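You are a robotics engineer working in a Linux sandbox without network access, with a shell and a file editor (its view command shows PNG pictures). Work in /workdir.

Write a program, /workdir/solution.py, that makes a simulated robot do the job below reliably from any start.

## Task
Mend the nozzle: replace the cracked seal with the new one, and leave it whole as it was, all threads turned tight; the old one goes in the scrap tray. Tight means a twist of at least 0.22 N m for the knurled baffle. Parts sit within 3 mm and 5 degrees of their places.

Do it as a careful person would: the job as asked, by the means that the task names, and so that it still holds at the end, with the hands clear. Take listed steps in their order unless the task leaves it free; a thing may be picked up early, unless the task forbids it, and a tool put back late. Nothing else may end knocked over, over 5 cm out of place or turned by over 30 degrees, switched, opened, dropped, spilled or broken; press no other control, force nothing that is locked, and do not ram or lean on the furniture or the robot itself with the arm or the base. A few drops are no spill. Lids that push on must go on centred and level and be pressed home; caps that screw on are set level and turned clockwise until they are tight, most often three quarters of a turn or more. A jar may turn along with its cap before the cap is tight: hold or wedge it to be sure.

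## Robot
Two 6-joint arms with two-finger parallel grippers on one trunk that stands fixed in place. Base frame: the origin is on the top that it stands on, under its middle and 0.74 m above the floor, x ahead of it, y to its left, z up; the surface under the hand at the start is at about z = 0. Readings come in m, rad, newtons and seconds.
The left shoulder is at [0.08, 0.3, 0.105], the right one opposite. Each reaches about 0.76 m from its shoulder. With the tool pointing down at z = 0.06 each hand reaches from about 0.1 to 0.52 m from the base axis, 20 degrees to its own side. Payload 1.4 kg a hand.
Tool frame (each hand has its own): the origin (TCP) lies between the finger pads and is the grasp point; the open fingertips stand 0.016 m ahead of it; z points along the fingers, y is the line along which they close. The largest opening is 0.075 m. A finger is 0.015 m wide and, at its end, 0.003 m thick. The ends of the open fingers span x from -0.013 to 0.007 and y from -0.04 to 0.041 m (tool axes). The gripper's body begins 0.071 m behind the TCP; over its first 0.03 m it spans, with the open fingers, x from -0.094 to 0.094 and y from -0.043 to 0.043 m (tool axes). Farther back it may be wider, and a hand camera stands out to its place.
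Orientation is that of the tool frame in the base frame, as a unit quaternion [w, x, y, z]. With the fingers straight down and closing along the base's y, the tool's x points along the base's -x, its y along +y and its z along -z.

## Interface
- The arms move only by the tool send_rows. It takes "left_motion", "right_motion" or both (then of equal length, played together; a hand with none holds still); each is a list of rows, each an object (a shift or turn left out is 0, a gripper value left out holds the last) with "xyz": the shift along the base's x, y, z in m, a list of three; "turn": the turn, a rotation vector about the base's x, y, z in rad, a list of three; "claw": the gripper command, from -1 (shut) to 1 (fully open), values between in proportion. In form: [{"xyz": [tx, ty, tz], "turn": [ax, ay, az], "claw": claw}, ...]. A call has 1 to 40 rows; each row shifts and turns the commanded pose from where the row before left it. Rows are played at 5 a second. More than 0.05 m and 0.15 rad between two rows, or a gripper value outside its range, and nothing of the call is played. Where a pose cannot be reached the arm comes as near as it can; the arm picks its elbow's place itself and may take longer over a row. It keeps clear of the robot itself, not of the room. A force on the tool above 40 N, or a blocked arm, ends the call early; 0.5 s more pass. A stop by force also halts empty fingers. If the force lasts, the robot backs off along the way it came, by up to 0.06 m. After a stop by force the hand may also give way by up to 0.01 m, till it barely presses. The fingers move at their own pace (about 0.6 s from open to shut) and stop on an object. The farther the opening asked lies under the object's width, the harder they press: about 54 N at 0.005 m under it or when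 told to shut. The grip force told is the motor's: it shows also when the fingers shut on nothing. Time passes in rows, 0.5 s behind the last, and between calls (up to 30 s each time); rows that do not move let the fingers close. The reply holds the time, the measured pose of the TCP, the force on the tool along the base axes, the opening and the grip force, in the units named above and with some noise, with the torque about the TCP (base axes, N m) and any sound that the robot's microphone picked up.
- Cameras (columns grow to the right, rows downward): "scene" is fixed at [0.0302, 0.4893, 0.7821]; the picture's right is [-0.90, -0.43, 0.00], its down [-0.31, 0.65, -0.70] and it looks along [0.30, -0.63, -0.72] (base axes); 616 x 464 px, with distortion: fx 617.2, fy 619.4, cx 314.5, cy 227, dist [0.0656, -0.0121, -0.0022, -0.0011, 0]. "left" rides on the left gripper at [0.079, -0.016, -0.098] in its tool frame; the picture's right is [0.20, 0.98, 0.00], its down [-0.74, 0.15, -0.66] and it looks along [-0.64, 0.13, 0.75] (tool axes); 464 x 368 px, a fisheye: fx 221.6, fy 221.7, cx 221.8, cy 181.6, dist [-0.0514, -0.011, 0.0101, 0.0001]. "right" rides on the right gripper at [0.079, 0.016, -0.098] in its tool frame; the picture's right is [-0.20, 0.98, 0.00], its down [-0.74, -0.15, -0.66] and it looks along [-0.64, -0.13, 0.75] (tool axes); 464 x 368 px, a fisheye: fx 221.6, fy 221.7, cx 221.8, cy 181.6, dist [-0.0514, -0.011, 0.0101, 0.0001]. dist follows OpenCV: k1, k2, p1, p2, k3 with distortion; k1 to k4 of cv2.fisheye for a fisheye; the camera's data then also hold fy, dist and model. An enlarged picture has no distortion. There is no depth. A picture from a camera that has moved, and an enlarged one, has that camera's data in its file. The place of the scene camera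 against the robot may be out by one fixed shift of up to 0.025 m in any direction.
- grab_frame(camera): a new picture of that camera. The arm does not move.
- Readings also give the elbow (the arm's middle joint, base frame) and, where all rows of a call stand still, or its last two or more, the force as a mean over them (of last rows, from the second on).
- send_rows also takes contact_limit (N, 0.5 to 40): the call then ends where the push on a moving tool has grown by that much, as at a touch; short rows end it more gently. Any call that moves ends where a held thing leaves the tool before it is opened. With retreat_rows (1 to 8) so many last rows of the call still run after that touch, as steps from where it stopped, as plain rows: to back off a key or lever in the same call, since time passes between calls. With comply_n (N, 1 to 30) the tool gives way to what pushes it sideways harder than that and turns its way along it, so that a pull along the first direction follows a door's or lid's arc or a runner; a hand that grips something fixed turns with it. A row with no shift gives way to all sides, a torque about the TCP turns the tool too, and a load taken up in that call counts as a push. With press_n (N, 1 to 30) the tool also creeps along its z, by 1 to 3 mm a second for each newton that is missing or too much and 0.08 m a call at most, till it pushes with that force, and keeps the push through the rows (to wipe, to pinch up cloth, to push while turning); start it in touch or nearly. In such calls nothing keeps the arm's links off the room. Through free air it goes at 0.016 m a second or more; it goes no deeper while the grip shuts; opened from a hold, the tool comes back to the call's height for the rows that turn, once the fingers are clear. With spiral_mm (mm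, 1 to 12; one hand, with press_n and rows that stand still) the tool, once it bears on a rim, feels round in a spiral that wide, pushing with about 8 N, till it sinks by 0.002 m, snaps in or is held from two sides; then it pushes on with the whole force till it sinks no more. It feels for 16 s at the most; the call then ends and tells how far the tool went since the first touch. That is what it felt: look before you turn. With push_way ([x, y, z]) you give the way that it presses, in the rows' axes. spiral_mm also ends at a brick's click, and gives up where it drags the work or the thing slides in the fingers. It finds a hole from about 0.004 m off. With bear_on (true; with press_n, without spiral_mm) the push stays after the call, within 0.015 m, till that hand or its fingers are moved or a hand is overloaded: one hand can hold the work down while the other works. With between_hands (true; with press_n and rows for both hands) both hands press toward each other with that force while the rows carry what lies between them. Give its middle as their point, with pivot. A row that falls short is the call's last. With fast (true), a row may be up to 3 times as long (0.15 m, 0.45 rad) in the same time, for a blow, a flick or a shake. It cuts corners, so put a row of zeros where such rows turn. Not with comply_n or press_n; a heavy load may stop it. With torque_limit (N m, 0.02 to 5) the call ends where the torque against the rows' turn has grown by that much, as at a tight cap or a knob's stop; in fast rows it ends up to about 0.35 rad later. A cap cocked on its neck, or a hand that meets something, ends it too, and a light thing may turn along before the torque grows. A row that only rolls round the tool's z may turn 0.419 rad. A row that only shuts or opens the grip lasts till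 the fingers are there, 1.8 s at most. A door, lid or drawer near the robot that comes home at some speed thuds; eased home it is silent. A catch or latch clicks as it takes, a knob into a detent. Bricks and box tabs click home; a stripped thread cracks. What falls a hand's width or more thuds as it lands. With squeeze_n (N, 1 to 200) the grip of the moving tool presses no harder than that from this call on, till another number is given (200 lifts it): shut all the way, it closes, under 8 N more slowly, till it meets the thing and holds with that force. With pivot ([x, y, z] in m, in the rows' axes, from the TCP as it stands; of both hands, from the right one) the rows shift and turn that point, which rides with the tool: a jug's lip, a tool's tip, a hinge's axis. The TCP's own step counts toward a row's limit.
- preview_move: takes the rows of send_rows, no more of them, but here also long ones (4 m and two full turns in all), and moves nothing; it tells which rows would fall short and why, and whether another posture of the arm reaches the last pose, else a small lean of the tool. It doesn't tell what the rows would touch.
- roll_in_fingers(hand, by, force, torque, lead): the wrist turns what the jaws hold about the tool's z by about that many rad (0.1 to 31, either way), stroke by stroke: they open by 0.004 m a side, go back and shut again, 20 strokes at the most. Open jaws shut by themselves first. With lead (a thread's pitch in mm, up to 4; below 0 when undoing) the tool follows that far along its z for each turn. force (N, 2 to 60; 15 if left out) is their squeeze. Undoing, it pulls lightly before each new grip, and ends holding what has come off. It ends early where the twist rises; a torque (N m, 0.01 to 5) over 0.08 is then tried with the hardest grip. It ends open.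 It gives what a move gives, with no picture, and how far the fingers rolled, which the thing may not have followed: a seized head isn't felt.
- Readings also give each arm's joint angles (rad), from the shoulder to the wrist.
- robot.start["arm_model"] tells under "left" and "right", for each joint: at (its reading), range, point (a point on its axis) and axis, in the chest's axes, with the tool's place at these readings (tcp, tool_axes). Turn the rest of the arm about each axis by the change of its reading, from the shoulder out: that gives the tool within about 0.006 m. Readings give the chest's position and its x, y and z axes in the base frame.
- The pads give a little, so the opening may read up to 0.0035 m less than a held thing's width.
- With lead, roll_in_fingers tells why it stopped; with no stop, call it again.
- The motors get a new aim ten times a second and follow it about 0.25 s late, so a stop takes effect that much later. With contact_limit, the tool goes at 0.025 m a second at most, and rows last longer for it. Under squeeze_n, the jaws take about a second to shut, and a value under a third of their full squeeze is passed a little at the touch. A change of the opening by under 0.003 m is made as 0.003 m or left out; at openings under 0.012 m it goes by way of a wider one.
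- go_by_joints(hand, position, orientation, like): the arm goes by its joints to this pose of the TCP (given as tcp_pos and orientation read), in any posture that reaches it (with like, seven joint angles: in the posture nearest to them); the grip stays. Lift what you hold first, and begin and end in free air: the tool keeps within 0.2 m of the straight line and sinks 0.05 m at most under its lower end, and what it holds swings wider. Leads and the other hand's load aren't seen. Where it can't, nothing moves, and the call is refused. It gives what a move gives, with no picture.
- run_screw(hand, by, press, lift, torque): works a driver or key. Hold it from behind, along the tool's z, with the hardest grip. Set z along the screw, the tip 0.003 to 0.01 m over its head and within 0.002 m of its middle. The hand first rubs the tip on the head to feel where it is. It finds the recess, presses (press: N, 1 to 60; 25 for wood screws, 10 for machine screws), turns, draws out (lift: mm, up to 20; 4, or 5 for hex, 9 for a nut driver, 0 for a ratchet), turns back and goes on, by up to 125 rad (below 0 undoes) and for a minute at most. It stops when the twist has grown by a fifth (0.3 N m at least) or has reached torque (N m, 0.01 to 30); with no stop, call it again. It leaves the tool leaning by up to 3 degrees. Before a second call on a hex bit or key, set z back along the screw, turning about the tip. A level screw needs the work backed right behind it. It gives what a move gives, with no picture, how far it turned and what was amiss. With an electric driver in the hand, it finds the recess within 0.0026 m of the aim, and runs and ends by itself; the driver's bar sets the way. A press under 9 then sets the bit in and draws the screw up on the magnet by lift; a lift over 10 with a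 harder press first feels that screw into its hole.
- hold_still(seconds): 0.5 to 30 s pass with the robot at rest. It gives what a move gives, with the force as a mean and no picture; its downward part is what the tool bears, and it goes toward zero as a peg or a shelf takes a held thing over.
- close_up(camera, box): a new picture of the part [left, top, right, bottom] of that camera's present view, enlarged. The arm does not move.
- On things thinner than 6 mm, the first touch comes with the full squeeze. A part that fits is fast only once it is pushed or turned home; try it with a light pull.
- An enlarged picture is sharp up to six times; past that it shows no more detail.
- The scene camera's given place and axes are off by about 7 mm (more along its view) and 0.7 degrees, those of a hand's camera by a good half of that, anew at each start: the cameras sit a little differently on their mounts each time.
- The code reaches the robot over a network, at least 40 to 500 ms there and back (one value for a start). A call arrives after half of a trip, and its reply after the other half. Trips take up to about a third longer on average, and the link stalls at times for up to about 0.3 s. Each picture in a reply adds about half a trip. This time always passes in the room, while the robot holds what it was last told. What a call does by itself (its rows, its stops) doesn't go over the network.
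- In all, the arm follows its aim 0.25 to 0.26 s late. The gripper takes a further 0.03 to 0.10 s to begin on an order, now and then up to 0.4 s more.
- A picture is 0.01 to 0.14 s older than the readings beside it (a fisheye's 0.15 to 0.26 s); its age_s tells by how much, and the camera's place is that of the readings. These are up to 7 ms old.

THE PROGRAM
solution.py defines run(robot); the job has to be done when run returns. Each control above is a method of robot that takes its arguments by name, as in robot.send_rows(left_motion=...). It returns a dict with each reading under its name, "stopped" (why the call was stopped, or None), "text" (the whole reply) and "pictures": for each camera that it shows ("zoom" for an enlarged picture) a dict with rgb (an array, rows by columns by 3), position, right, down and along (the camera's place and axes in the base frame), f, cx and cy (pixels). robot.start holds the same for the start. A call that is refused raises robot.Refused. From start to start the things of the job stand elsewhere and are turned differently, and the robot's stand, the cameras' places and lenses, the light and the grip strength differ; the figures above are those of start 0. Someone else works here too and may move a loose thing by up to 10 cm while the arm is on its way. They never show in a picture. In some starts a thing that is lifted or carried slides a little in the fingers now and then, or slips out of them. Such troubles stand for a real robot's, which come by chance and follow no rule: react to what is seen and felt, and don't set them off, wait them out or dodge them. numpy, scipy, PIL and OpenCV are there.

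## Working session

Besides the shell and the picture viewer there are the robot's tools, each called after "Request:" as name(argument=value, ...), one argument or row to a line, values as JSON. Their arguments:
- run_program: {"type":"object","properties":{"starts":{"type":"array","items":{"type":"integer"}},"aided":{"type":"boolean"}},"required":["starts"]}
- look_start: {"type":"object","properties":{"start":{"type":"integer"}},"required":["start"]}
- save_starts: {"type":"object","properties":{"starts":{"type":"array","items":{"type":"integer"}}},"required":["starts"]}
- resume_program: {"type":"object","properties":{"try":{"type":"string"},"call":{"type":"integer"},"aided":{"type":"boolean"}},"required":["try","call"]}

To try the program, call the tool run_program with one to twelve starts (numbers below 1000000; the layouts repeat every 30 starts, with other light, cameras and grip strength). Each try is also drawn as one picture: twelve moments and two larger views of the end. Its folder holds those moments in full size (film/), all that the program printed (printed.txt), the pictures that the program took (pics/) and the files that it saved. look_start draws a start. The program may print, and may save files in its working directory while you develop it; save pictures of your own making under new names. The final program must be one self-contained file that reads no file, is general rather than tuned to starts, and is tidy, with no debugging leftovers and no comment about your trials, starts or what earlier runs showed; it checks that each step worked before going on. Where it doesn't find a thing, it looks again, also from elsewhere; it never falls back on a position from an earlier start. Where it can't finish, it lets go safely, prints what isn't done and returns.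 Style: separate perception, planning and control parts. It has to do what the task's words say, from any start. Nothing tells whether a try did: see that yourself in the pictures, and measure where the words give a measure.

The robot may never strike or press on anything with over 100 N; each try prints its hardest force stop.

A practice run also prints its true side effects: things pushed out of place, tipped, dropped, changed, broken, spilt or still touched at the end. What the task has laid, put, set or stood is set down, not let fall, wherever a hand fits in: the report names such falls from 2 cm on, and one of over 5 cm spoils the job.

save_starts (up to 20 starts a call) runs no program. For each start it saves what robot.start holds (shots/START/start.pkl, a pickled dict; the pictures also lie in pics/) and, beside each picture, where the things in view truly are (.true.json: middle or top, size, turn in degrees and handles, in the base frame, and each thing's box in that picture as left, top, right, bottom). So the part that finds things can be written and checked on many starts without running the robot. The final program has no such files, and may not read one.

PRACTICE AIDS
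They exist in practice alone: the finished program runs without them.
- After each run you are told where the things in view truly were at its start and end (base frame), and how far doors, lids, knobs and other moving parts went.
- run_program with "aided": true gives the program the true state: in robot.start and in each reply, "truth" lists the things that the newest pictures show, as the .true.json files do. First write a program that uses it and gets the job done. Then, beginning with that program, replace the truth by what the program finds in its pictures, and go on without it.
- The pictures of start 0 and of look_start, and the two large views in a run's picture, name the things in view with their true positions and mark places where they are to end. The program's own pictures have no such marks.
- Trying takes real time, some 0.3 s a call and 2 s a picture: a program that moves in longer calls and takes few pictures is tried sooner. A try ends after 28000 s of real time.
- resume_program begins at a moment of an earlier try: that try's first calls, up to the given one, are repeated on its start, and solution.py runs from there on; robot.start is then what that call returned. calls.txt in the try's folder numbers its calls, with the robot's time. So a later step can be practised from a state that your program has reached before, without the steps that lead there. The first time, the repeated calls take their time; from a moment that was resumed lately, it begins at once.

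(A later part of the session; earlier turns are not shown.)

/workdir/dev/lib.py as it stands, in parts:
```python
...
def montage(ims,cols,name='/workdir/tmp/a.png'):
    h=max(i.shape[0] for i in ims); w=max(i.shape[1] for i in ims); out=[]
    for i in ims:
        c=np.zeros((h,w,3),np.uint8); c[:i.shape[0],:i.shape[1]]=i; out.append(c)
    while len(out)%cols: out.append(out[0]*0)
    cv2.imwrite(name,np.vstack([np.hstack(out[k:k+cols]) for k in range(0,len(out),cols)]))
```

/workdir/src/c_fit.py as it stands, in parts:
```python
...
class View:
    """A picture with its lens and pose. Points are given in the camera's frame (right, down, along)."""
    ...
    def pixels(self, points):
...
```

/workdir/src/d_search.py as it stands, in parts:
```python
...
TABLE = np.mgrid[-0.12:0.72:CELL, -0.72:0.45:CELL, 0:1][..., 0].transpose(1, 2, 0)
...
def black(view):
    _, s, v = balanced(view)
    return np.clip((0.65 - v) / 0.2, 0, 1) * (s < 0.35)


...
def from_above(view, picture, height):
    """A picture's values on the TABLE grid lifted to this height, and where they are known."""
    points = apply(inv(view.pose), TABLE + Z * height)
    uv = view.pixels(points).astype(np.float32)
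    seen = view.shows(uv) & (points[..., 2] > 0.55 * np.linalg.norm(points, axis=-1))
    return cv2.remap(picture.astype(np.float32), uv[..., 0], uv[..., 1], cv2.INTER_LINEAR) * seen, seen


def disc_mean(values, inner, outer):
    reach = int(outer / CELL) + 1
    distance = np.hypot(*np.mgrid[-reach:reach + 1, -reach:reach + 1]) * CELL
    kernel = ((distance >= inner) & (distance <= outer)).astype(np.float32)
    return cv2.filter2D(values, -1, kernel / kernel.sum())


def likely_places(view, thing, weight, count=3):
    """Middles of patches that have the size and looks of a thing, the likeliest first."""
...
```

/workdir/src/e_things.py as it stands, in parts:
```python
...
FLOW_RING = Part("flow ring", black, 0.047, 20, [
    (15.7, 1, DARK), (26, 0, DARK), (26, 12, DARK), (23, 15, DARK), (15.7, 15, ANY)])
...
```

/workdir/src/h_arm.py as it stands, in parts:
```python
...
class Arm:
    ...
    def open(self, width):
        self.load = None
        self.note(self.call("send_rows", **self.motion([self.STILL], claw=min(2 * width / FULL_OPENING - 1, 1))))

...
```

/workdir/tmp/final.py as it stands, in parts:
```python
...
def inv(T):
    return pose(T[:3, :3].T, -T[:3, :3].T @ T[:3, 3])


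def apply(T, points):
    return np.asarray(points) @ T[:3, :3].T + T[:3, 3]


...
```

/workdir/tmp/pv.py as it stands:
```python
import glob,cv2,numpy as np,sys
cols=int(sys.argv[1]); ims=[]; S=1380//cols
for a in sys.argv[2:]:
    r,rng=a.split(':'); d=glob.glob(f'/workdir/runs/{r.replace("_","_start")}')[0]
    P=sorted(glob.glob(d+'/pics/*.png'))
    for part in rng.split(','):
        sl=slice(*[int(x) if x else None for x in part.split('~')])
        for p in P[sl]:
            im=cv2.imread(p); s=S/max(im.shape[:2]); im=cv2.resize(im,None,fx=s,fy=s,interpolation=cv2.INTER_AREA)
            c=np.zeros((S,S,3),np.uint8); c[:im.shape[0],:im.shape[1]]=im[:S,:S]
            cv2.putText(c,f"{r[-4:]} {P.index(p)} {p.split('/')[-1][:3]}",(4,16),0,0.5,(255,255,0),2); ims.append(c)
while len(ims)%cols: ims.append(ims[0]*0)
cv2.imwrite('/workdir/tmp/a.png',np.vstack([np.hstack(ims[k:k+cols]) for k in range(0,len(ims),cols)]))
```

Request:
run_program(
  starts=[3002,3005,3006,3007,3008,3009,3010,3012,3016,3019,3020,3023],
)

```text
start 3002: the program ran to its end; ended at 2112 s after 1007 calls; force stops 0; side effects: none; picture: runs/046_start3002/film.png
truly, at the start (base frame, m): new seal middle [0.267, 0.148, 0.006], turned -107.0 degrees; flow ring middle [0.28, -0.065, 0.054], turned -90.0 degrees; pattern sleeve middle [0.28, -0.065, 0.078], turned -90.0 degrees; toothed ring middle [0.28, -0.065, 0.1], turned -90.0 degrees; knurled baffle middle [0.28, -0.065, 0.114], turned -90.0 degrees; cracked seal middle [0.28, -0.065, 0.042], turned -90.0 degrees; scrap tray top [0.285, -0.305, 0.004], turned -90.0 degrees; scrap tray middle [0.285, -0.305, 0.015], turned -90.0 degrees; leaflet middle [0.501, 0.031, 0.133], turned -101.0 degrees
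truly, at the end (base frame, m): new seal middle [0.281, -0.065, 0.042], turned -58.0 degrees; flow ring middle [0.114, -0.168, 0.008], turned -106.0 degrees; pattern sleeve middle [0.169, 0.032, 0.016], turned -77.0 degrees; toothed ring middle [0.158, -0.085, 0.006], turned -75.0 degrees; knurled baffle middle [0.255, 0.07, 0.008], turned -111.0 degrees; cracked seal middle [0.284, -0.307, 0.01], turned -135.0 degrees; scrap tray top [0.285, -0.305, 0.004], turned -90.0 degrees; scrap tray middle [0.285, -0.305, 0.015], turned -90.0 degrees; gauge rest middle [0.325, 0.8, 0.01], turned -90.0 degrees; leaflet middle [0.501, 0.031, 0.133], turned -101.0 degrees
Trying to put on the flow ring: the flow ring is no longer where it was.
Trying to put on the flow ring: the flow ring was not found.
Trying to put on the flow ring: the flow ring was not found.
Trying to put on the flow ring: the flow ring was not found.
Trying to put on the flow ring: the flow ring was not found.
Trying to put on the flow ring: the flow ring was not found.
Trying to put on the flow ring: the flow ring was not found.
Trying to put on the flow ring: the flow ring was not found.
Stopped: no way was found to put on the flow ring. Not done: put on the flow ring; put on the pattern sleeve; put on the toothed ring; put on the knurled baffle; turn the baffle tight; see that the cracked seal is still in the tray.

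start 3005: the program ran to its end; ended at 766 s after 372 calls; force stops 0; side effects: none; picture: runs/046_start3005/film.png
truly, at the start (base frame, m): new seal middle [0.262, 0.13, 0.006], turned 153.0 degrees; flow ring middle [0.23, -0.115, 0.054], turned -90.0 degrees; pattern sleeve middle [0.23, -0.115, 0.078], turned -90.0 degrees; toothed ring middle [0.23, -0.115, 0.1], turned -90.0 degrees; knurled baffle middle [0.23, -0.115, 0.114], turned -90.0 degrees; cracked seal middle [0.23, -0.115, 0.042], turned -90.0 degrees; scrap tray top [0.235, -0.355, 0.004], turned -90.0 degrees; scrap tray middle [0.235, -0.355, 0.015], turned -90.0 degrees; leaflet middle [0.542, -0.044, 0.133], turned -81.0 degrees
truly, at the end (base frame, m): new seal middle [0.23, -0.116, 0.041], turned -160.0 degrees; flow ring middle [0.23, -0.116, 0.054], turned -89.0 degrees; pattern sleeve middle [0.229, -0.116, 0.078], turned -89.0 degrees; toothed ring middle [0.231, -0.116, 0.1], turned -28.0 degrees; knurled baffle middle [0.23, -0.115, 0.114], turned -149.0 degrees; cracked seal middle [0.232, -0.355, 0.01], turned -135.0 degrees; scrap tray top [0.235, -0.355, 0.004], turned -90.0 degrees; scrap tray middle [0.235, -0.355, 0.015], turned -90.0 degrees; gauge rest middle [0.275, 0.75, 0.01], turned -90.0 degrees; leaflet middle [0.542, -0.044, 0.133], turned -81.0 degrees
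Trying to put on the flow ring: the flow ring is no longer where it was.
Trying to put on the toothed ring: the toothed ring is not between the fingers.
The nozzle is mended.

start 3006: the program ran to its end; ended at 637 s after 351 calls; force stops 0; side effects: none; picture: runs/046_start3006/film.png
truly, at the start (base frame, m): new seal middle [0.163, 0.038, 0.006], turned 131.0 degrees; flow ring middle [0.28, -0.065, 0.054], turned -90.0 degrees; pattern sleeve middle [0.28, -0.065, 0.078], turned -90.0 degrees; toothed ring middle [0.28, -0.065, 0.1], turned -90.0 degrees; knurled baffle middle [0.28, -0.065, 0.114], turned -90.0 degrees; cracked seal middle [0.28, -0.065, 0.042], turned -90.0 degrees; scrap tray top [0.285, -0.305, 0.004], turned -90.0 degrees; scrap tray middle [0.285, -0.305, 0.015], turned -90.0 degrees; leaflet middle [0.519, -0.031, 0.133], turned -86.0 degrees
truly, at the end (base frame, m): new seal middle [0.28, -0.065, 0.041], turned 179.0 degrees; flow ring middle [0.28, -0.065, 0.054], turned -90.0 degrees; pattern sleeve middle [0.28, -0.064, 0.078], turned -89.0 degrees; toothed ring middle [0.279, -0.065, 0.1], turned -89.0 degrees; knurled baffle middle [0.28, -0.065, 0.114], turned -167.0 degrees; cracked seal middle [0.282, -0.31, 0.01], turned -136.0 degrees; scrap tray top [0.285, -0.309, 0.004], turned -90.0 degrees; scrap tray middle [0.285, -0.309, 0.015], turned -90.0 degrees; leaflet middle [0.519, -0.031, 0.133], turned -86.0 degrees; gauge rest middle [0.325, 0.8, 0.01], turned -90.0 degrees
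The nozzle is mended.

start 3007: the program ran to its end; ended at 667 s after 365 calls; force stops 0; side effects: none; picture: runs/046_start3007/film.png
truly, at the start (base frame, m): new seal middle [0.33, 0.017, 0.006], turned -49.0 degrees; flow ring middle [0.28, -0.115, 0.054], turned -90.0 degrees; pattern sleeve middle [0.28, -0.115, 0.078], turned -90.0 degrees; toothed ring middle [0.28, -0.115, 0.1], turned -90.0 degrees; knurled baffle middle [0.28, -0.115, 0.114], turned -90.0 degrees; cracked seal middle [0.28, -0.115, 0.042], turned -90.0 degrees; scrap tray top [0.285, -0.355, 0.004], turned -90.0 degrees; leaflet middle [0.518, -0.204, 0.133], turned -83.0 degrees; scrap tray middle [0.285, -0.355, 0.015], turned -90.0 degrees
truly, at the end (base frame, m): new seal middle [0.279, -0.115, 0.041], turned -7.0 degrees; flow ring middle [0.281, -0.116, 0.054], turned -91.0 degrees; pattern sleeve middle [0.279, -0.115, 0.078], turned -94.0 degrees; toothed ring middle [0.28, -0.116, 0.1], turned -94.0 degrees; knurled baffle middle [0.28, -0.115, 0.114], turned -147.0 degrees; cracked seal middle [0.284, -0.365, 0.01], turned -132.0 degrees; scrap tray top [0.284, -0.363, 0.004], turned -90.0 degrees; scrap tray middle [0.284, -0.363, 0.015], turned -90.0 degrees; leaflet middle [0.518, -0.204, 0.133], turned -83.0 degrees; gauge rest middle [0.325, 0.75, 0.01], turned -90.0 degrees
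Trying to put on the knurled baffle: the knurled baffle catches on the stem.
The nozzle is mended.

start 3008: the program ran to its end; ended at 783 s after 460 calls; force stops 0; side effects: none; picture: runs/046_start3008/film.png
truly, at the start (base frame, m): new seal middle [0.31, -0.124, 0.006], turned -119.0 degrees; flow ring middle [0.23, -0.065, 0.054], turned -90.0 degrees; pattern sleeve middle [0.23, -0.065, 0.078], turned -90.0 degrees; toothed ring middle [0.23, -0.065, 0.1], turned -90.0 degrees; knurled baffle middle [0.23, -0.065, 0.114], turned -90.0 degrees; cracked seal middle [0.23, -0.065, 0.042], turned -90.0 degrees; scrap tray top [0.235, -0.305, 0.004], turned -90.0 degrees; scrap tray middle [0.235, -0.305, 0.015], turned -90.0 degrees; leaflet middle [0.514, -0.054, 0.133], turned -108.0 degrees
truly, at the end (base frame, m): new seal middle [0.23, -0.066, 0.041], turned -65.0 degrees; flow ring middle [0.231, -0.066, 0.054], turned -28.0 degrees; pattern sleeve middle [0.23, -0.066, 0.078], turned -46.0 degrees; toothed ring middle [0.23, -0.066, 0.1], turned -83.0 degrees; knurled baffle middle [0.23, -0.065, 0.114], turned -156.0 degrees; cracked seal middle [0.235, -0.308, 0.01], turned -143.0 degrees; scrap tray top [0.235, -0.305, 0.004], turned -90.0 degrees; scrap tray middle [0.235, -0.305, 0.015], turned -90.0 degrees; leaflet middle [0.514, -0.054, 0.133], turned -108.0 degrees; gauge rest middle [0.275, 0.8, 0.01], turned -90.0 degrees
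Trying to take off the flow ring: the flow ring is not between the fingers.
Trying to take off the flow ring: the flow ring is no longer where it was.
Trying to put on the pattern sleeve: the pattern sleeve is not between the fingers.
The nozzle is mended.

start 3009: the program ran to its end; ended at 724 s after 388 calls; force stops 0; side effects: none; picture: runs/046_start3009/film.png
truly, at the start (base frame, m): new seal middle [0.115, -0.064, 0.006], turned 129.0 degrees; flow ring middle [0.23, -0.115, 0.054], turned -90.0 degrees; pattern sleeve middle [0.23, -0.115, 0.078], turned -90.0 degrees; toothed ring middle [0.23, -0.115, 0.1], turned -90.0 degrees; knurled baffle middle [0.23, -0.115, 0.114], turned -90.0 degrees; cracked seal middle [0.23, -0.115, 0.042], turned -90.0 degrees; scrap tray top [0.235, -0.355, 0.004], turned -90.0 degrees; scrap tray middle [0.235, -0.355, 0.015], turned -90.0 degrees; leaflet middle [0.514, -0.057, 0.133], turned -106.0 degrees
truly, at the end (base frame, m): new seal middle [0.23, -0.115, 0.041], turned 161.0 degrees; flow ring middle [0.229, -0.115, 0.054], turned -88.0 degrees; pattern sleeve middle [0.23, -0.114, 0.078], turned -89.0 degrees; toothed ring middle [0.23, -0.114, 0.1], turned -91.0 degrees; knurled baffle middle [0.23, -0.115, 0.114], turned -153.0 degrees; cracked seal middle [0.232, -0.361, 0.01], turned -136.0 degrees; scrap tray top [0.234, -0.359, 0.004], turned -90.0 degrees; scrap tray middle [0.234, -0.359, 0.015], turned -90.0 degrees; gauge rest middle [0.275, 0.75, 0.01], turned -90.0 degrees; leaflet middle [0.514, -0.057, 0.133], turned -106.0 degrees
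Trying to put on the new seal: the new seal is no longer where it was.
The nozzle is mended.

start 3010: the program ran to its end; ended at 684 s after 359 calls; force stops 0; side effects: none; picture: runs/046_start3010/film.png
truly, at the start (base frame, m): new seal middle [0.325, 0.156, 0.006], turned -56.0 degrees; flow ring middle [0.28, -0.065, 0.054], turned -90.0 degrees; pattern sleeve middle [0.28, -0.065, 0.078], turned -90.0 degrees; toothed ring middle [0.28, -0.065, 0.1], turned -90.0 degrees; knurled baffle middle [0.28, -0.065, 0.114], turned -90.0 degrees; cracked seal middle [0.28, -0.065, 0.042], turned -90.0 degrees; scrap tray top [0.285, -0.305, 0.004], turned -90.0 degrees; scrap tray middle [0.285, -0.305, 0.015], turned -90.0 degrees; leaflet middle [0.534, -0.071, 0.133], turned -97.0 degrees
truly, at the end (base frame, m): new seal middle [0.28, -0.065, 0.041], turned -9.0 degrees; flow ring middle [0.281, -0.064, 0.054], turned -90.0 degrees; pattern sleeve middle [0.279, -0.065, 0.078], turned -89.0 degrees; toothed ring middle [0.28, -0.065, 0.1], turned -88.0 degrees; knurled baffle middle [0.28, -0.065, 0.114], turned -142.0 degrees; cracked seal middle [0.285, -0.311, 0.01], turned -135.0 degrees; scrap tray top [0.284, -0.31, 0.004], turned -90.0 degrees; scrap tray middle [0.284, -0.31, 0.015], turned -90.0 degrees; leaflet middle [0.534, -0.071, 0.133], turned -97.0 degrees; gauge rest middle [0.325, 0.8, 0.01], turned -90.0 degrees
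The nozzle is mended.

start 3012: the program ran to its end; ended at 649 s after 385 calls; force stops 0; side effects: none; picture: runs/046_start3012/film.png
truly, at the start (base frame, m): new seal middle [0.202, 0.129, 0.006], turned -68.0 degrees; flow ring middle [0.28, -0.065, 0.054], turned -90.0 degrees; pattern sleeve middle [0.28, -0.065, 0.078], turned -90.0 degrees; toothed ring middle [0.28, -0.065, 0.1], turned -90.0 degrees; knurled baffle middle [0.28, -0.065, 0.114], turned -90.0 degrees; cracked seal middle [0.28, -0.065, 0.042], turned -90.0 degrees; scrap tray top [0.285, -0.305, 0.004], turned -90.0 degrees; scrap tray middle [0.285, -0.305, 0.015], turned -90.0 degrees; leaflet middle [0.588, -0.103, 0.133], turned -97.0 degrees
truly, at the end (base frame, m): new seal middle [0.28, -0.065, 0.042], turned -25.0 degrees; flow ring middle [0.279, -0.066, 0.054], turned -88.0 degrees; pattern sleeve middle [0.279, -0.065, 0.078], turned -87.0 degrees; toothed ring middle [0.28, -0.065, 0.1], turned -85.0 degrees; knurled baffle middle [0.28, -0.065, 0.114], turned 65.0 degrees; cracked seal middle [0.283, -0.308, 0.01], turned -135.0 degrees; scrap tray top [0.285, -0.305, 0.004], turned -90.0 degrees; scrap tray middle [0.285, -0.305, 0.015], turned -90.0 degrees; leaflet middle [0.588, -0.103, 0.133], turned -97.0 degrees; gauge rest middle [0.325, 0.8, 0.01], turned -90.0 degrees
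Trying to put the cracked seal in the scrap tray: the cracked seal is not between the fingers.
The nozzle is mended.

start 3016: the program ran to its end; ended at 632 s after 347 calls; force stops 0; side effects: none; picture: runs/046_start3016/film.png
truly, at the start (base frame, m): new seal middle [0.194, 0.097, 0.006], turned 165.0 degrees; flow ring middle [0.23, -0.065, 0.054], turned -90.0 degrees; pattern sleeve middle [0.23, -0.065, 0.078], turned -90.0 degrees; toothed ring middle [0.23, -0.065, 0.1], turned -90.0 degrees; knurled baffle middle [0.23, -0.065, 0.114], turned -90.0 degrees; cracked seal middle [0.23, -0.065, 0.042], turned -90.0 degrees; scrap tray top [0.235, -0.305, 0.004], turned -90.0 degrees; scrap tray middle [0.235, -0.305, 0.015], turned -90.0 degrees; leaflet middle [0.512, -0.126, 0.133], turned -104.0 degrees
truly, at the end (base frame, m): new seal middle [0.23, -0.065, 0.041], turned -141.0 degrees; flow ring middle [0.23, -0.065, 0.054], turned -90.0 degrees; pattern sleeve middle [0.229, -0.065, 0.078], turned -89.0 degrees; toothed ring middle [0.229, -0.065, 0.1], turned -88.0 degrees; knurled baffle middle [0.23, -0.065, 0.114], turned -161.0 degrees; cracked seal middle [0.234, -0.312, 0.01], turned -144.0 degrees; scrap tray top [0.234, -0.311, 0.004], turned -90.0 degrees; scrap tray middle [0.234, -0.311, 0.015], turned -90.0 degrees; leaflet middle [0.512, -0.126, 0.133], turned -104.0 degrees
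The nozzle is mended.

start 3019: the program ran to its end; ended at 758 s after 373 calls; force stops 0; side effects: none; picture: runs/046_start3019/film.png
truly, at the start (base frame, m): new seal middle [0.379, -0.094, 0.006], turned 168.0 degrees; flow ring middle [0.23, -0.115, 0.054], turned -90.0 degrees; pattern sleeve middle [0.23, -0.115, 0.078], turned -90.0 degrees; toothed ring middle [0.23, -0.115, 0.1], turned -90.0 degrees; knurled baffle middle [0.23, -0.115, 0.114], turned -90.0 degrees; cracked seal middle [0.23, -0.115, 0.042], turned -90.0 degrees; scrap tray top [0.235, -0.355, 0.004], turned -90.0 degrees; scrap tray middle [0.235, -0.355, 0.015], turned -90.0 degrees; leaflet middle [0.552, -0.046, 0.133], turned -86.0 degrees
truly, at the end (base frame, m): new seal middle [0.229, -0.116, 0.041], turned -146.0 degrees; flow ring middle [0.231, -0.114, 0.054], turned -88.0 degrees; pattern sleeve middle [0.23, -0.116, 0.078], turned -89.0 degrees; toothed ring middle [0.23, -0.116, 0.1], turned -88.0 degrees; knurled baffle middle [0.23, -0.115, 0.114], turned -139.0 degrees; cracked seal middle [0.234, -0.359, 0.01], turned -137.0 degrees; scrap tray top [0.234, -0.361, 0.004], turned -90.0 degrees; scrap tray middle [0.234, -0.361, 0.015], turned -90.0 degrees; leaflet middle [0.552, -0.046, 0.133], turned -86.0 degrees
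Trying to put on the pattern sleeve: the pattern sleeve is no longer where it was.
The nozzle is mended.

start 3020: the program ran to its end; ended at 668 s after 358 calls; force stops 0; side effects: none; picture: runs/046_start3020/film.png
truly, at the start (base frame, m): new seal middle [0.229, 0.067, 0.006], turned -37.0 degrees; flow ring middle [0.28, -0.115, 0.054], turned -90.0 degrees; pattern sleeve middle [0.28, -0.115, 0.078], turned -90.0 degrees; toothed ring middle [0.28, -0.115, 0.1], turned -90.0 degrees; knurled baffle middle [0.28, -0.115, 0.114], turned -90.0 degrees; cracked seal middle [0.28, -0.115, 0.042], turned -90.0 degrees; scrap tray top [0.285, -0.355, 0.004], turned -90.0 degrees; scrap tray middle [0.285, -0.355, 0.015], turned -90.0 degrees; leaflet middle [0.588, -0.096, 0.133], turned -86.0 degrees
truly, at the end (base frame, m): new seal middle [0.281, -0.116, 0.041], turned 3.0 degrees; flow ring middle [0.28, -0.116, 0.054], turned -90.0 degrees; pattern sleeve middle [0.28, -0.115, 0.078], turned -91.0 degrees; toothed ring middle [0.281, -0.116, 0.1], turned -93.0 degrees; knurled baffle middle [0.28, -0.115, 0.114], turned -145.0 degrees; cracked seal middle [0.284, -0.362, 0.01], turned -133.0 degrees; scrap tray top [0.284, -0.362, 0.004], turned -90.0 degrees; scrap tray middle [0.284, -0.362, 0.015], turned -90.0 degrees; gauge rest middle [0.325, 0.75, 0.01], turned -90.0 degrees; leaflet middle [0.588, -0.096, 0.133], turned -86.0 degrees
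The nozzle is mended.

start 3023: the program ran to its end; ended at 672 s after 355 calls; force stops 0; side effects: none; picture: runs/046_start3023/film.png
truly, at the start (base frame, m): new seal middle [0.207, 0.0, 0.006], turned 138.0 degrees; flow ring middle [0.23, -0.115, 0.054], turned -90.0 degrees; pattern sleeve middle [0.23, -0.115, 0.078], turned -90.0 degrees; toothed ring middle [0.23, -0.115, 0.1], turned -90.0 degrees; knurled baffle middle [0.23, -0.115, 0.114], turned -90.0 degrees; cracked seal middle [0.23, -0.115, 0.042], turned -90.0 degrees; scrap tray top [0.235, -0.355, 0.004], turned -90.0 degrees; scrap tray middle [0.235, -0.355, 0.015], turned -90.0 degrees; leaflet middle [0.522, -0.079, 0.133], turned -94.0 degrees
truly, at the end (base frame, m): new seal middle [0.23, -0.115, 0.041], turned -175.0 degrees; flow ring middle [0.229, -0.115, 0.054], turned -87.0 degrees; pattern sleeve middle [0.229, -0.116, 0.078], turned -90.0 degrees; toothed ring middle [0.229, -0.115, 0.1], turned -89.0 degrees; knurled baffle middle [0.23, -0.115, 0.114], turned -139.0 degrees; cracked seal middle [0.231, -0.365, 0.01], turned -136.0 degrees; scrap tray top [0.234, -0.363, 0.004], turned -90.0 degrees; scrap tray middle [0.234, -0.363, 0.015], turned -90.0 degrees; leaflet middle [0.522, -0.079, 0.133], turned -94.0 degrees
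The nozzle is mended.
```

```bash
cd /workdir; ls runs/046_start3002/pics/*.png | wc -l; python3 tmp/pv.py 6 046_3002:44~74
```

```text
373
```

View /workdir/tmp/a.png

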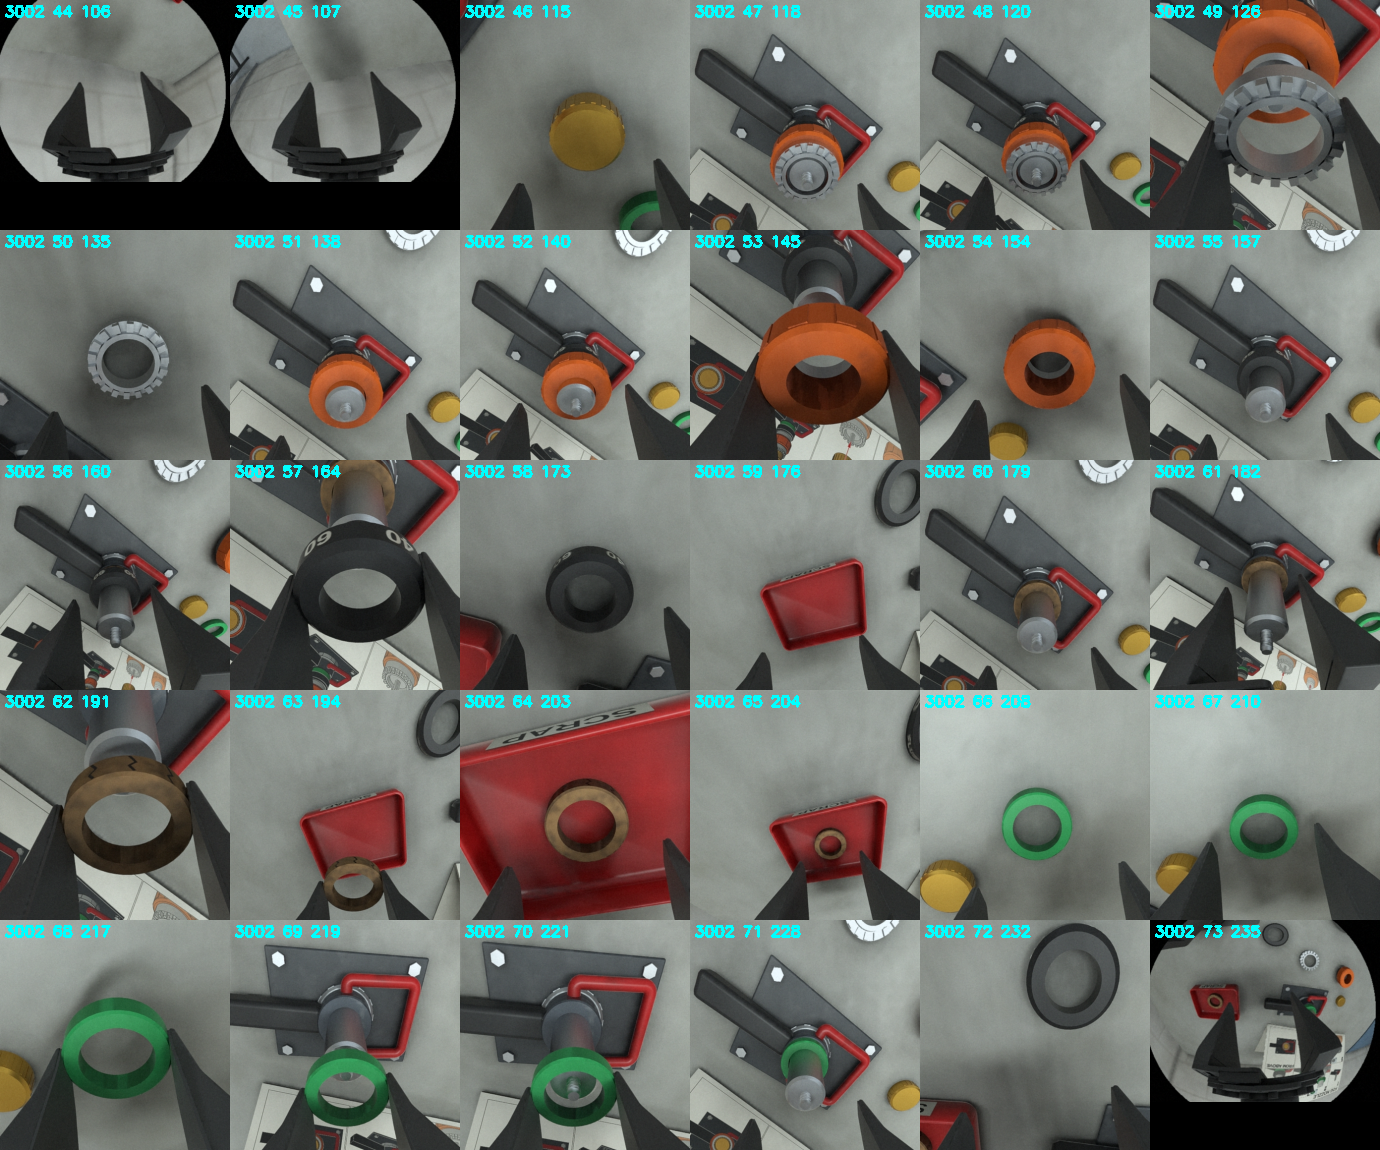

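```bash
cd /workdir; python3 tmp/pv.py 7 046_3002:73~108
```

```text
(no output)
```

View /workdir/tmp/a.png

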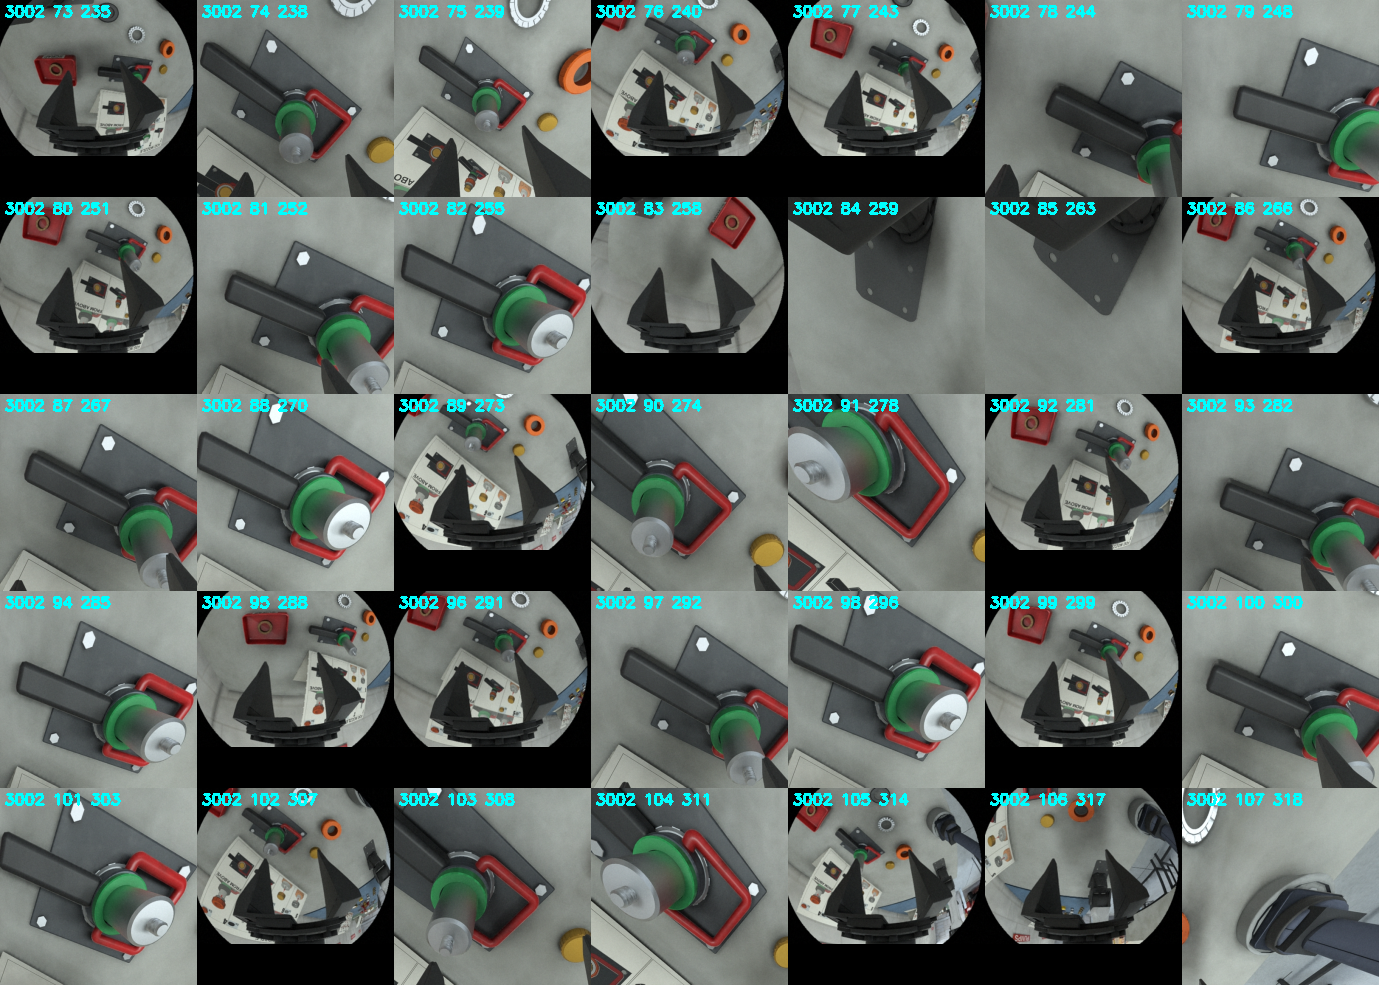

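```bash
cd /workdir; cat runs/046_start3002/pics/235_right.json | head -c 700; echo; cat > tmp/fr.py <<'E'
exec(open('/workdir/dev/lib.py').read())
P=sorted(glob.glob('runs/046_start3002/pics/*.png')); c=np.array([.114,-.168,0]); ims=[]
def view_of(p):
    j=json.load(open(p[:-3]+'json')); j['rgb']=cv2.imread(p)[:,:,::-1].copy(); return View(j)
for k,p in enumerate(P[73:135],73):
    if 'zoom' in p: continue
    v=view_of(p); like=black(v)
    values,seen=from_above(v,like,FLOW_RING.level); r=FLOW_RING.radius
    a,b=disc_mean(values,0,r),disc_mean(values,r+.008,r+.025); near=np.linalg.norm(TABLE-c,axis=-1)<0.03
    i=np.unravel_index(np.where(near,a-b,-1).argmax(),a.shape)
    uv=v.pixels(apply(inv(v.pose),c[None]))[0]
    print(k,'uv',uv.round(),'seen',round(seen[near].mean(),2),'in',round(a[i],2),'out',round(b[i],2),'top3',[q[:2].round(2).tolist() for q in likely_places(v,FLOW_RING,1.0,3)])
    if seen[near].mean()>.3 and len(ims)<6: ims+=[v.rgb[:,:,::-1],np.uint8(np.dstack([like]*3)*255)]
montage(ims[0::2]+ims[1::2],len(ims)//2)
E
python3 tmp/fr.py
```

```text
{"position": [0.1122, -0.1994, 0.2449], "right": [-0.0814, 0.9966, -0.0171], "down": [0.7544, 0.0729, 0.6524], "along": [0.6514, 0.0402, -0.7577], "f": 221.6, "cx": 221.8, "cy": 181.6, "fy": 221.7, "dist": [-0.0514, -0.011, 0.0101, 0.0001], "model": "fisheye", "age_s": 0.235}
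73 uv [255.  33.] seen 1.0 in 0.28 out 0.0 top3 [[0.29, -0.16], [0.49, -0.1], [0.37, -0.29]]
76 uv [236. -56.] seen 0.0 in 0.0 out -0.0 top3 [[0.3, -0.11], [0.32, 0.12], [0.46, -0.13]]
77 uv [270.   2.] seen 0.46 in 0.17 out 0.0 top3 [[0.44, -0.18], [0.29, -0.02], [0.46, -0.1]]
80 uv [272. -27.] seen 0.0 in 0.0 out 0.0 top3 [[0.3, -0.1], [0.45, -0.11], [0.37, 0.02]]
83 uv [259. -84.] seen 0.0 in 0.0 out -0.0 top3 [[0.17, -0.62], [0.38, -0.48], [0.05, -0.37]]
86 uv [254. -31.] seen 0.0 in 0.0 out 0.0 top3 [[0.3, -0.11], [0.35, 0.06], [0.46, 0.01]]
89 uv [228. -68.] seen 0.0 in 0.0 out 0.0 top3 [[0.07, 0.36], [0.29, -0.12], [0.28, -0.03]]
92 uv [278. -24.] seen 0.0 in 0.0 out -0.0 top3 [[0.45, -0.1], [0.3, -0.1], [0.48, -0.21]]
95 uv [294. -22.] seen 0.0 in 0.0 out -0.0 top3 [[0.51, -0.34], [0.72, 0.36], [0.29, -0.1]]
96 uv [254. -38.] seen 0.0 in 0.0 out 0.0 top3 [[0.46, -0.12], [0.3, -0.11], [0.34, 0.08]]
99 uv [270. -16.] seen 0.01 in 0.0 out 0.0 top3 [[0.46, -0.1], [0.47, -0.19], [0.35, 0.02]]
102 uv [224. -44.] seen 0.0 in 0.0 out 0.0 top3 [[0.29, -0.12], [0.26, 0.15], [0.46, -0.01]]
105 uv [222.  18.] seen 0.91 in 0.29 out 0.0 top3 [[0.49, -0.11], [0.39, -0.01], [0.17, 0.14]]
106 uv [307. -82.] seen 0.0 in 0.0 out 0.0 top3 [[-0.02, 0.0], [0.27, 0.29], [-0.08, 0.02]]
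109 uv [333. -88.] seen 0.0 in 0.0 out 0.0 top3 [[0.33, 0.31], [0.08, 0.23], [0.32, 0.27]]
110 uv [ 340. -110.] seen 0.0 in 0.0 out 0.0 top3 [[0.26, 0.45], [0.07, 0.22], [0.26, 0.41]]
111 uv [305. -88.] seen 0.0 in 0.0 out -0.0 top3 [[0.34, -0.64], [0.5, -0.41], [0.42, -0.72]]
112 uv [251. -76.] seen 0.0 in 0.0 out 0.0 top3 [[0.47, -0.11], [0.65, -0.08], [0.47, 0.21]]
113 uv [255. -45.] seen 0.0 in 0.0 out 0.0 top3 [[0.46, -0.12], [0.3, -0.11], [0.36, 0.08]]
116 uv [275. -17.] seen 0.01 in 0.0 out -0.0 top3 [[0.46, -0.1], [0.47, -0.2], [0.36, 0.01]]
119 uv [251. -19.] seen 0.0 in 0.0 out -0.0 top3 [[0.3, 0.08], [0.48, 0.01], [0.31, -0.11]]
122 uv [ 311. -120.] seen 0.0 in 0.0 out 0.0 top3 [[0.72, -0.24], [0.62, -0.56], [0.44, -0.07]]
123 uv [172. -49.] seen 0.0 in 0.0 out 0.0 top3 [[0.3, -0.14], [0.52, 0.01], [0.42, 0.21]]
124 uv [309. -89.] seen 0.0 in 0.0 out -0.0 top3 [[-0.02, 0.01], [0.26, 0.32], [-0.08, 0.02]]
125 uv [ 337. -111.] seen 0.0 in 0.0 out 0.0 top3 [[0.27, 0.45], [0.26, 0.41], [0.26, 0.37]]
126 uv [345. -99.] seen 0.0 in 0.0 out 0.0 top3 [[0.34, 0.32], [0.43, 0.45], [0.33, 0.28]]
127 uv [ 272. -129.] seen 0.0 in 0.0 out -0.0 top3 [[0.58, -0.72], [0.51, -0.68], [0.54, -0.7]]
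128 uv [ 202. -132.] seen 0.0 in 0.0 out -0.0 top3 [[0.14, -0.72], [-0.12, -0.7], [0.14, -0.68]]
129 uv [ 203. -132.] seen 0.0 in 0.0 out -0.0 top3 [[0.14, -0.72], [-0.12, -0.7], [0.14, -0.68]]
132 uv [235. -56.] seen 0.0 in 0.0 out 0.0 top3 [[0.32, 0.12], [0.46, -0.14], [0.3, -0.12]]
133 uv [260. -30.] seen 0.0 in 0.0 out -0.0 top3 [[0.3, -0.1], [0.34, 0.05], [0.47, 0.01]]
```

View /workdir/tmp/a.png

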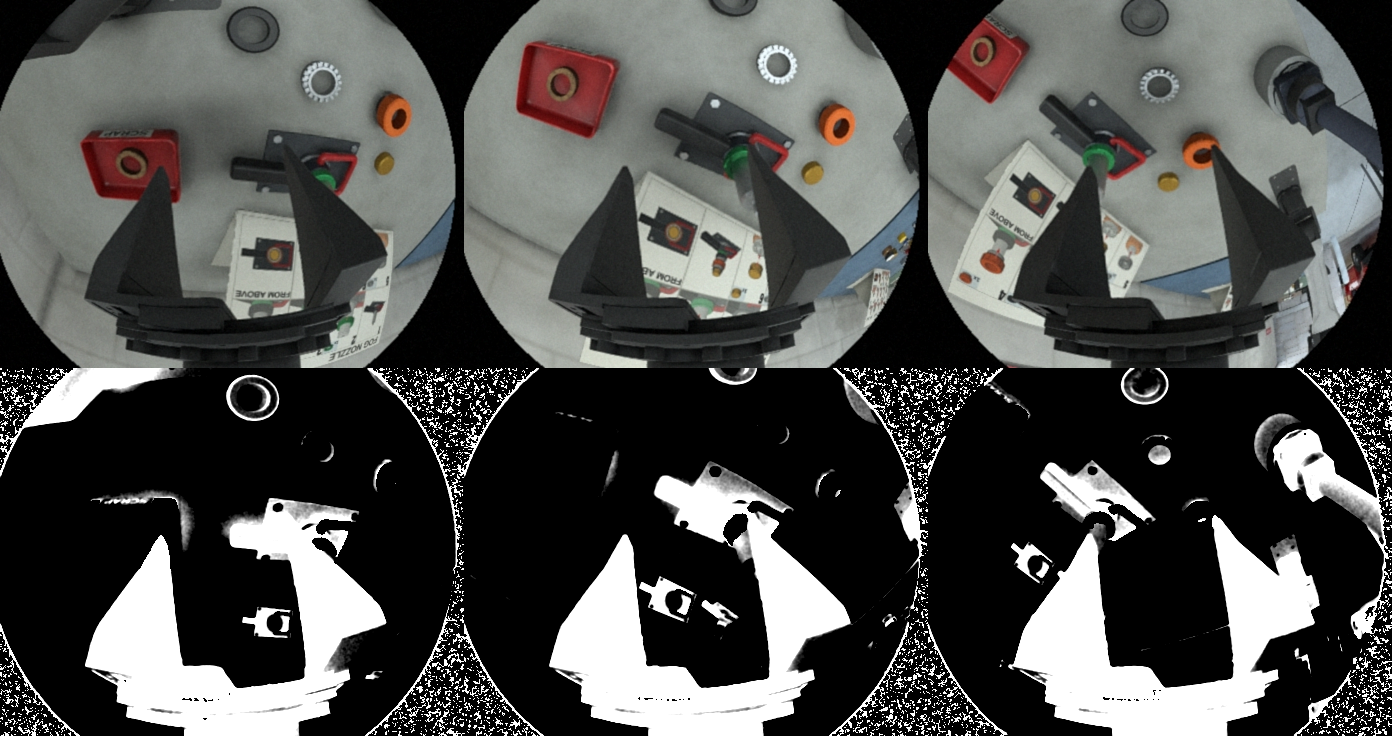

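```bash
cd /workdir; for d in runs/04[0136]_*; do echo -n "${d:14}:$(ls $d/pics/*.png | sed 's/.*\///' | awk -F_ '$1<75' | wc -l) "; done; echo; ls runs/046_start3002/pics/*.png | sed 's/.*\///' | head -48 | tr '\n' ' '; python3 - <<'E'
import glob,json,numpy as np
P=sorted(glob.glob('/workdir/runs/046_start3002/pics/*.png'))
for k,p in enumerate(P[73:131],73):
    if 'zoom' not in p:
        j=json.load(open(p[:-3]+'json')); c=np.array(j['position'])-[.08,-.3,0]; a=j['along']
        print(k,f"r {np.hypot(*c[:2]):.2f} b {np.arctan2(c[1],c[0]):.2f} z {c[2]:.2f} hd {np.arctan2(a[1],a[0]):.2f} pitch {np.degrees(np.arccos(-a[2])):.0f}",end=' | ')
E
```

```text
1020:18 1021:19 1022:18 1023:23 1025:18 1026:18 1027:18 1028:22 1029:22 1030:20 1031:18 1032:18 1033:18 1034:22 1035:18 1036:18 1037:18 1038:18 1039:18 1040:18 1042:18 1043:18 1044:19 1045:19 1046:18 1047:18 1048:18 1049:19 2010:18 2011:18 2013:23 2024:19 2027:18 2028:18 3002:18 3005:18 3006:18 3007:18 3008:22 3009:22 3010:22 3012:18 3016:18 3019:18 3020:18 3023:18 
000_left.png 000_right.png 000_scene.png 005_right.png 006_zoom.png 009_zoom.png 011_zoom.png 014_zoom.png 016_zoom.png 019_zoom.png 023_right.png 027_right.png 031_right.png 035_zoom.png 039_right.png 040_zoom.png 045_zoom.png 047_zoom.png 1001_right.png 1002_zoom.png 1005_zoom.png 1008_right.png 1011_right.png 1012_zoom.png 1016_zoom.png 1019_right.png 1022_right.png 1025_right.png 1028_right.png 1031_right.png 1032_zoom.png 1035_zoom.png 1038_right.png 1039_zoom.png 103_zoom.png 1042_zoom.png 1045_right.png 1046_zoom.png 1049_zoom.png 1052_right.png 1055_right.png 1058_right.png 1061_right.png 1064_right.png 1068_right.png 1071_right.png 115_zoom.png 118_zoom.png 73 r 0.11 b 1.26 z 0.24 hd 0.06 pitch 41 | 76 r 0.23 b 0.95 z 0.25 hd 0.60 pitch 41 | 77 r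 0.14 b 0.85 z 0.26 hd 0.45 pitch 40 | 80 r 0.17 b 0.72 z 0.26 hd 0.38 pitch 40 | 83 r 0.08 b -0.45 z 0.26 hd -1.12 pitch 41 | 86 r 0.19 b 0.84 z 0.26 hd 0.48 pitch 41 | 89 r 0.24 b 1.02 z 0.25 hd 0.71 pitch 45 | 92 r 0.17 b 0.68 z 0.26 hd 0.34 pitch 40 | 95 r 0.10 b 0.51 z 0.28 hd 0.13 pitch 48 | 96 r 0.20 b 0.85 z 0.26 hd 0.52 pitch 41 | 99 r 0.16 b 0.77 z 0.26 hd 0.40 pitch 40 | 102 r 0.22 b 1.08 z 0.26 hd 0.75 pitch 43 | 105 r 0.11 b 1.37 z 0.28 hd 0.92 pitch 49 | 106 r 0.29 b 1.24 z 0.25 hd 1.64 pitch 48 | 109 r 0.31 b 1.16 z 0.25 hd 1.56 pitch 49 | 110 r 0.35 b 1.31 z 0.24 hd 1.66 pitch 57 | 111 r 0.10 b -0.39 z 0.27 hd -0.68 pitch 49 | 112 r 0.14 b 0.90 z 0.25 hd 0.54 pitch 65 | 113 r 0.20 b 0.82 z 0.26 hd 0.48 pitch 42 | 116 r 0.16 b 0.73 z 0.26 hd 0.38 pitch 40 | 119 r 0.18 b 0.94 z 0.26 hd 0.60 pitch 41 | 122 r 0.13 b 0.01 z 0.24 hd -0.26 pitch 65 | 123 r 0.14 b 1.51 z 0.25 hd 1.15 pitch 65 | 124 r 0.30 b 1.26 z 0.25 hd 1.68 pitch 49 | 125 r 0.34 b 1.30 z 0.24 hd 1.66 pitch 54 | 126 r 0.32 b 1.15 z 0.24 hd 1.54 pitch 50 | 127 r 0.13 b -0.88 z 0.25 hd -1.04 pitch 65 | 128 r 0.11 b -1.62 z 0.27 hd -1.78 pitch 50 | 129 r 0.11 b -1.62 z 0.28 hd -1.78 pitch 50 | 
```

```bash
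cd /workdir; sed -n '/^class Reach/,$p' src/f_reach.py; grep -n "^TRAVEL_HEIGHT\|^FINGERTIPS\|^NEAR\|^INNER" src/*.py; python3 - <<'E'
import glob,pickle,numpy as np,collections
C=collections.Counter()
for d in sorted(glob.glob('/workdir/runs/03[689]_*/log.pkl')):
    for l in pickle.load(open(d,'rb')):
        if l['tag'].startswith('lookouts'):
            p=l['tool'][:3,3]-[.08,-.3,0]; C[round(float(np.hypot(*p[:2])),2),round(float(np.arctan2(p[1],p[0])),1)]+=1
print(sorted(C.items()))
E
```

```text
class Reach:
    """Which true poses the hand can take, and its way between them."""

    def __init__(self, calibration):
        self.calibration, self.chain, self.base = calibration, calibration.chain, calibration.chain.base

    def bearing(self, T):
        return heading(T[:3, 3] - self.base)

    def distance(self, T):
        return apart(T[:3, 3], self.base)

    def allows(self, goal):
        """Whether the joints reach a pose with some play left; a leaning hand needs more, since it sags."""
        q, play = self.calibration.joints_for(goal), 0.02 + 0.12 * np.hypot(*goal[:2, 2])
        return q is not None and np.all((q > self.chain.range[:, 0] + play) & (q < self.chain.range[:, 1] - play))

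    def leaned(self, goal):
        """This pose, leaned outward or straightened about the fingertips as far as it takes to get there."""
        tips = goal @ FINGERTIPS
        across, slant = rot(Z * self.bearing(goal)) @ -Y, np.cross(Z, tips[:3, 2])
        changes = itertools.product(np.r_[0:12:1.5, 12:60:3] * DEG, np.arange(0, np.linalg.norm(slant) + 1e-9, 0.12))
        for lean, straighten in sorted(changes, key=sum):
            turned = rot(across * lean) @ rot(unit(slant) * straighten) @ tips[:3, :3]
            leaned = pose(turned, tips[:3, 3]) @ inv(FINGERTIPS)
            if self.allows(leaned):
                return leaned
        raise Trouble("a place is out of the arm's reach")

    def raised(self, T):
        return self.leaned(shift(z=max(TRAVEL_HEIGHT - T[2, 3], 0)) @ T)

    def drawn_in(self, T):
        if self.distance(T) < SWING_RADIUS:
            return T
        return self.leaned(hand_at(polar(self.base, SWING_RADIUS, self.bearing(T), T[2, 3]), yaw_of_hand(T)))

    def route(self, start, goal, direct=False):
        """Poses that lead up, across above all that stands on the table, and down to the goal.
        For a wide swing the hand is drawn in, to keep it off what stands tall farther out."""
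        up, over = self.raised(start), self.raised(goal)
        far = abs(self.bearing(start) - self.bearing(goal)) > (1.0 if direct else 0.35)
        keys = [up, self.drawn_in(up), self.drawn_in(over), over] if far else [up, over]
        joints, path = [self.calibration.joints_for(key) for key in keys], [up]
        for first, last in zip(joints, joints[1:]):
            for q in np.linspace(first, last, int(np.ceil(np.abs(last - first).max() / 0.09)) + 1)[1:]:
                path.append(self.calibration.tool(self.chain.tool_at(q), q))
        return path + [goal]


src/f_reach.py:5:TRAVEL_HEIGHT = 0.163
src/f_reach.py:7:FINGERTIPS = shift(z=0.016)
[((0.19, -0.6), 65), ((0.19, -0.5), 36), ((0.19, 0.3), 145), ((0.2, -0.6), 5), ((0.2, -0.5), 1), ((0.2, 0.3), 5), ((0.2, 1.2), 112), ((0.21, -1.7), 62), ((0.21, 1.2), 2), ((0.22, -1.7), 3), ((0.24, -1.0), 12), ((0.24, -0.1), 70), ((0.24, 0.7), 17), ((0.24, 0.8), 41), ((0.25, -1.0), 54), ((0.25, -0.9), 1), ((0.25, 0.7), 4), ((0.25, 0.8), 10), ((0.25, 1.4), 44), ((0.26, 1.4), 23)]
```

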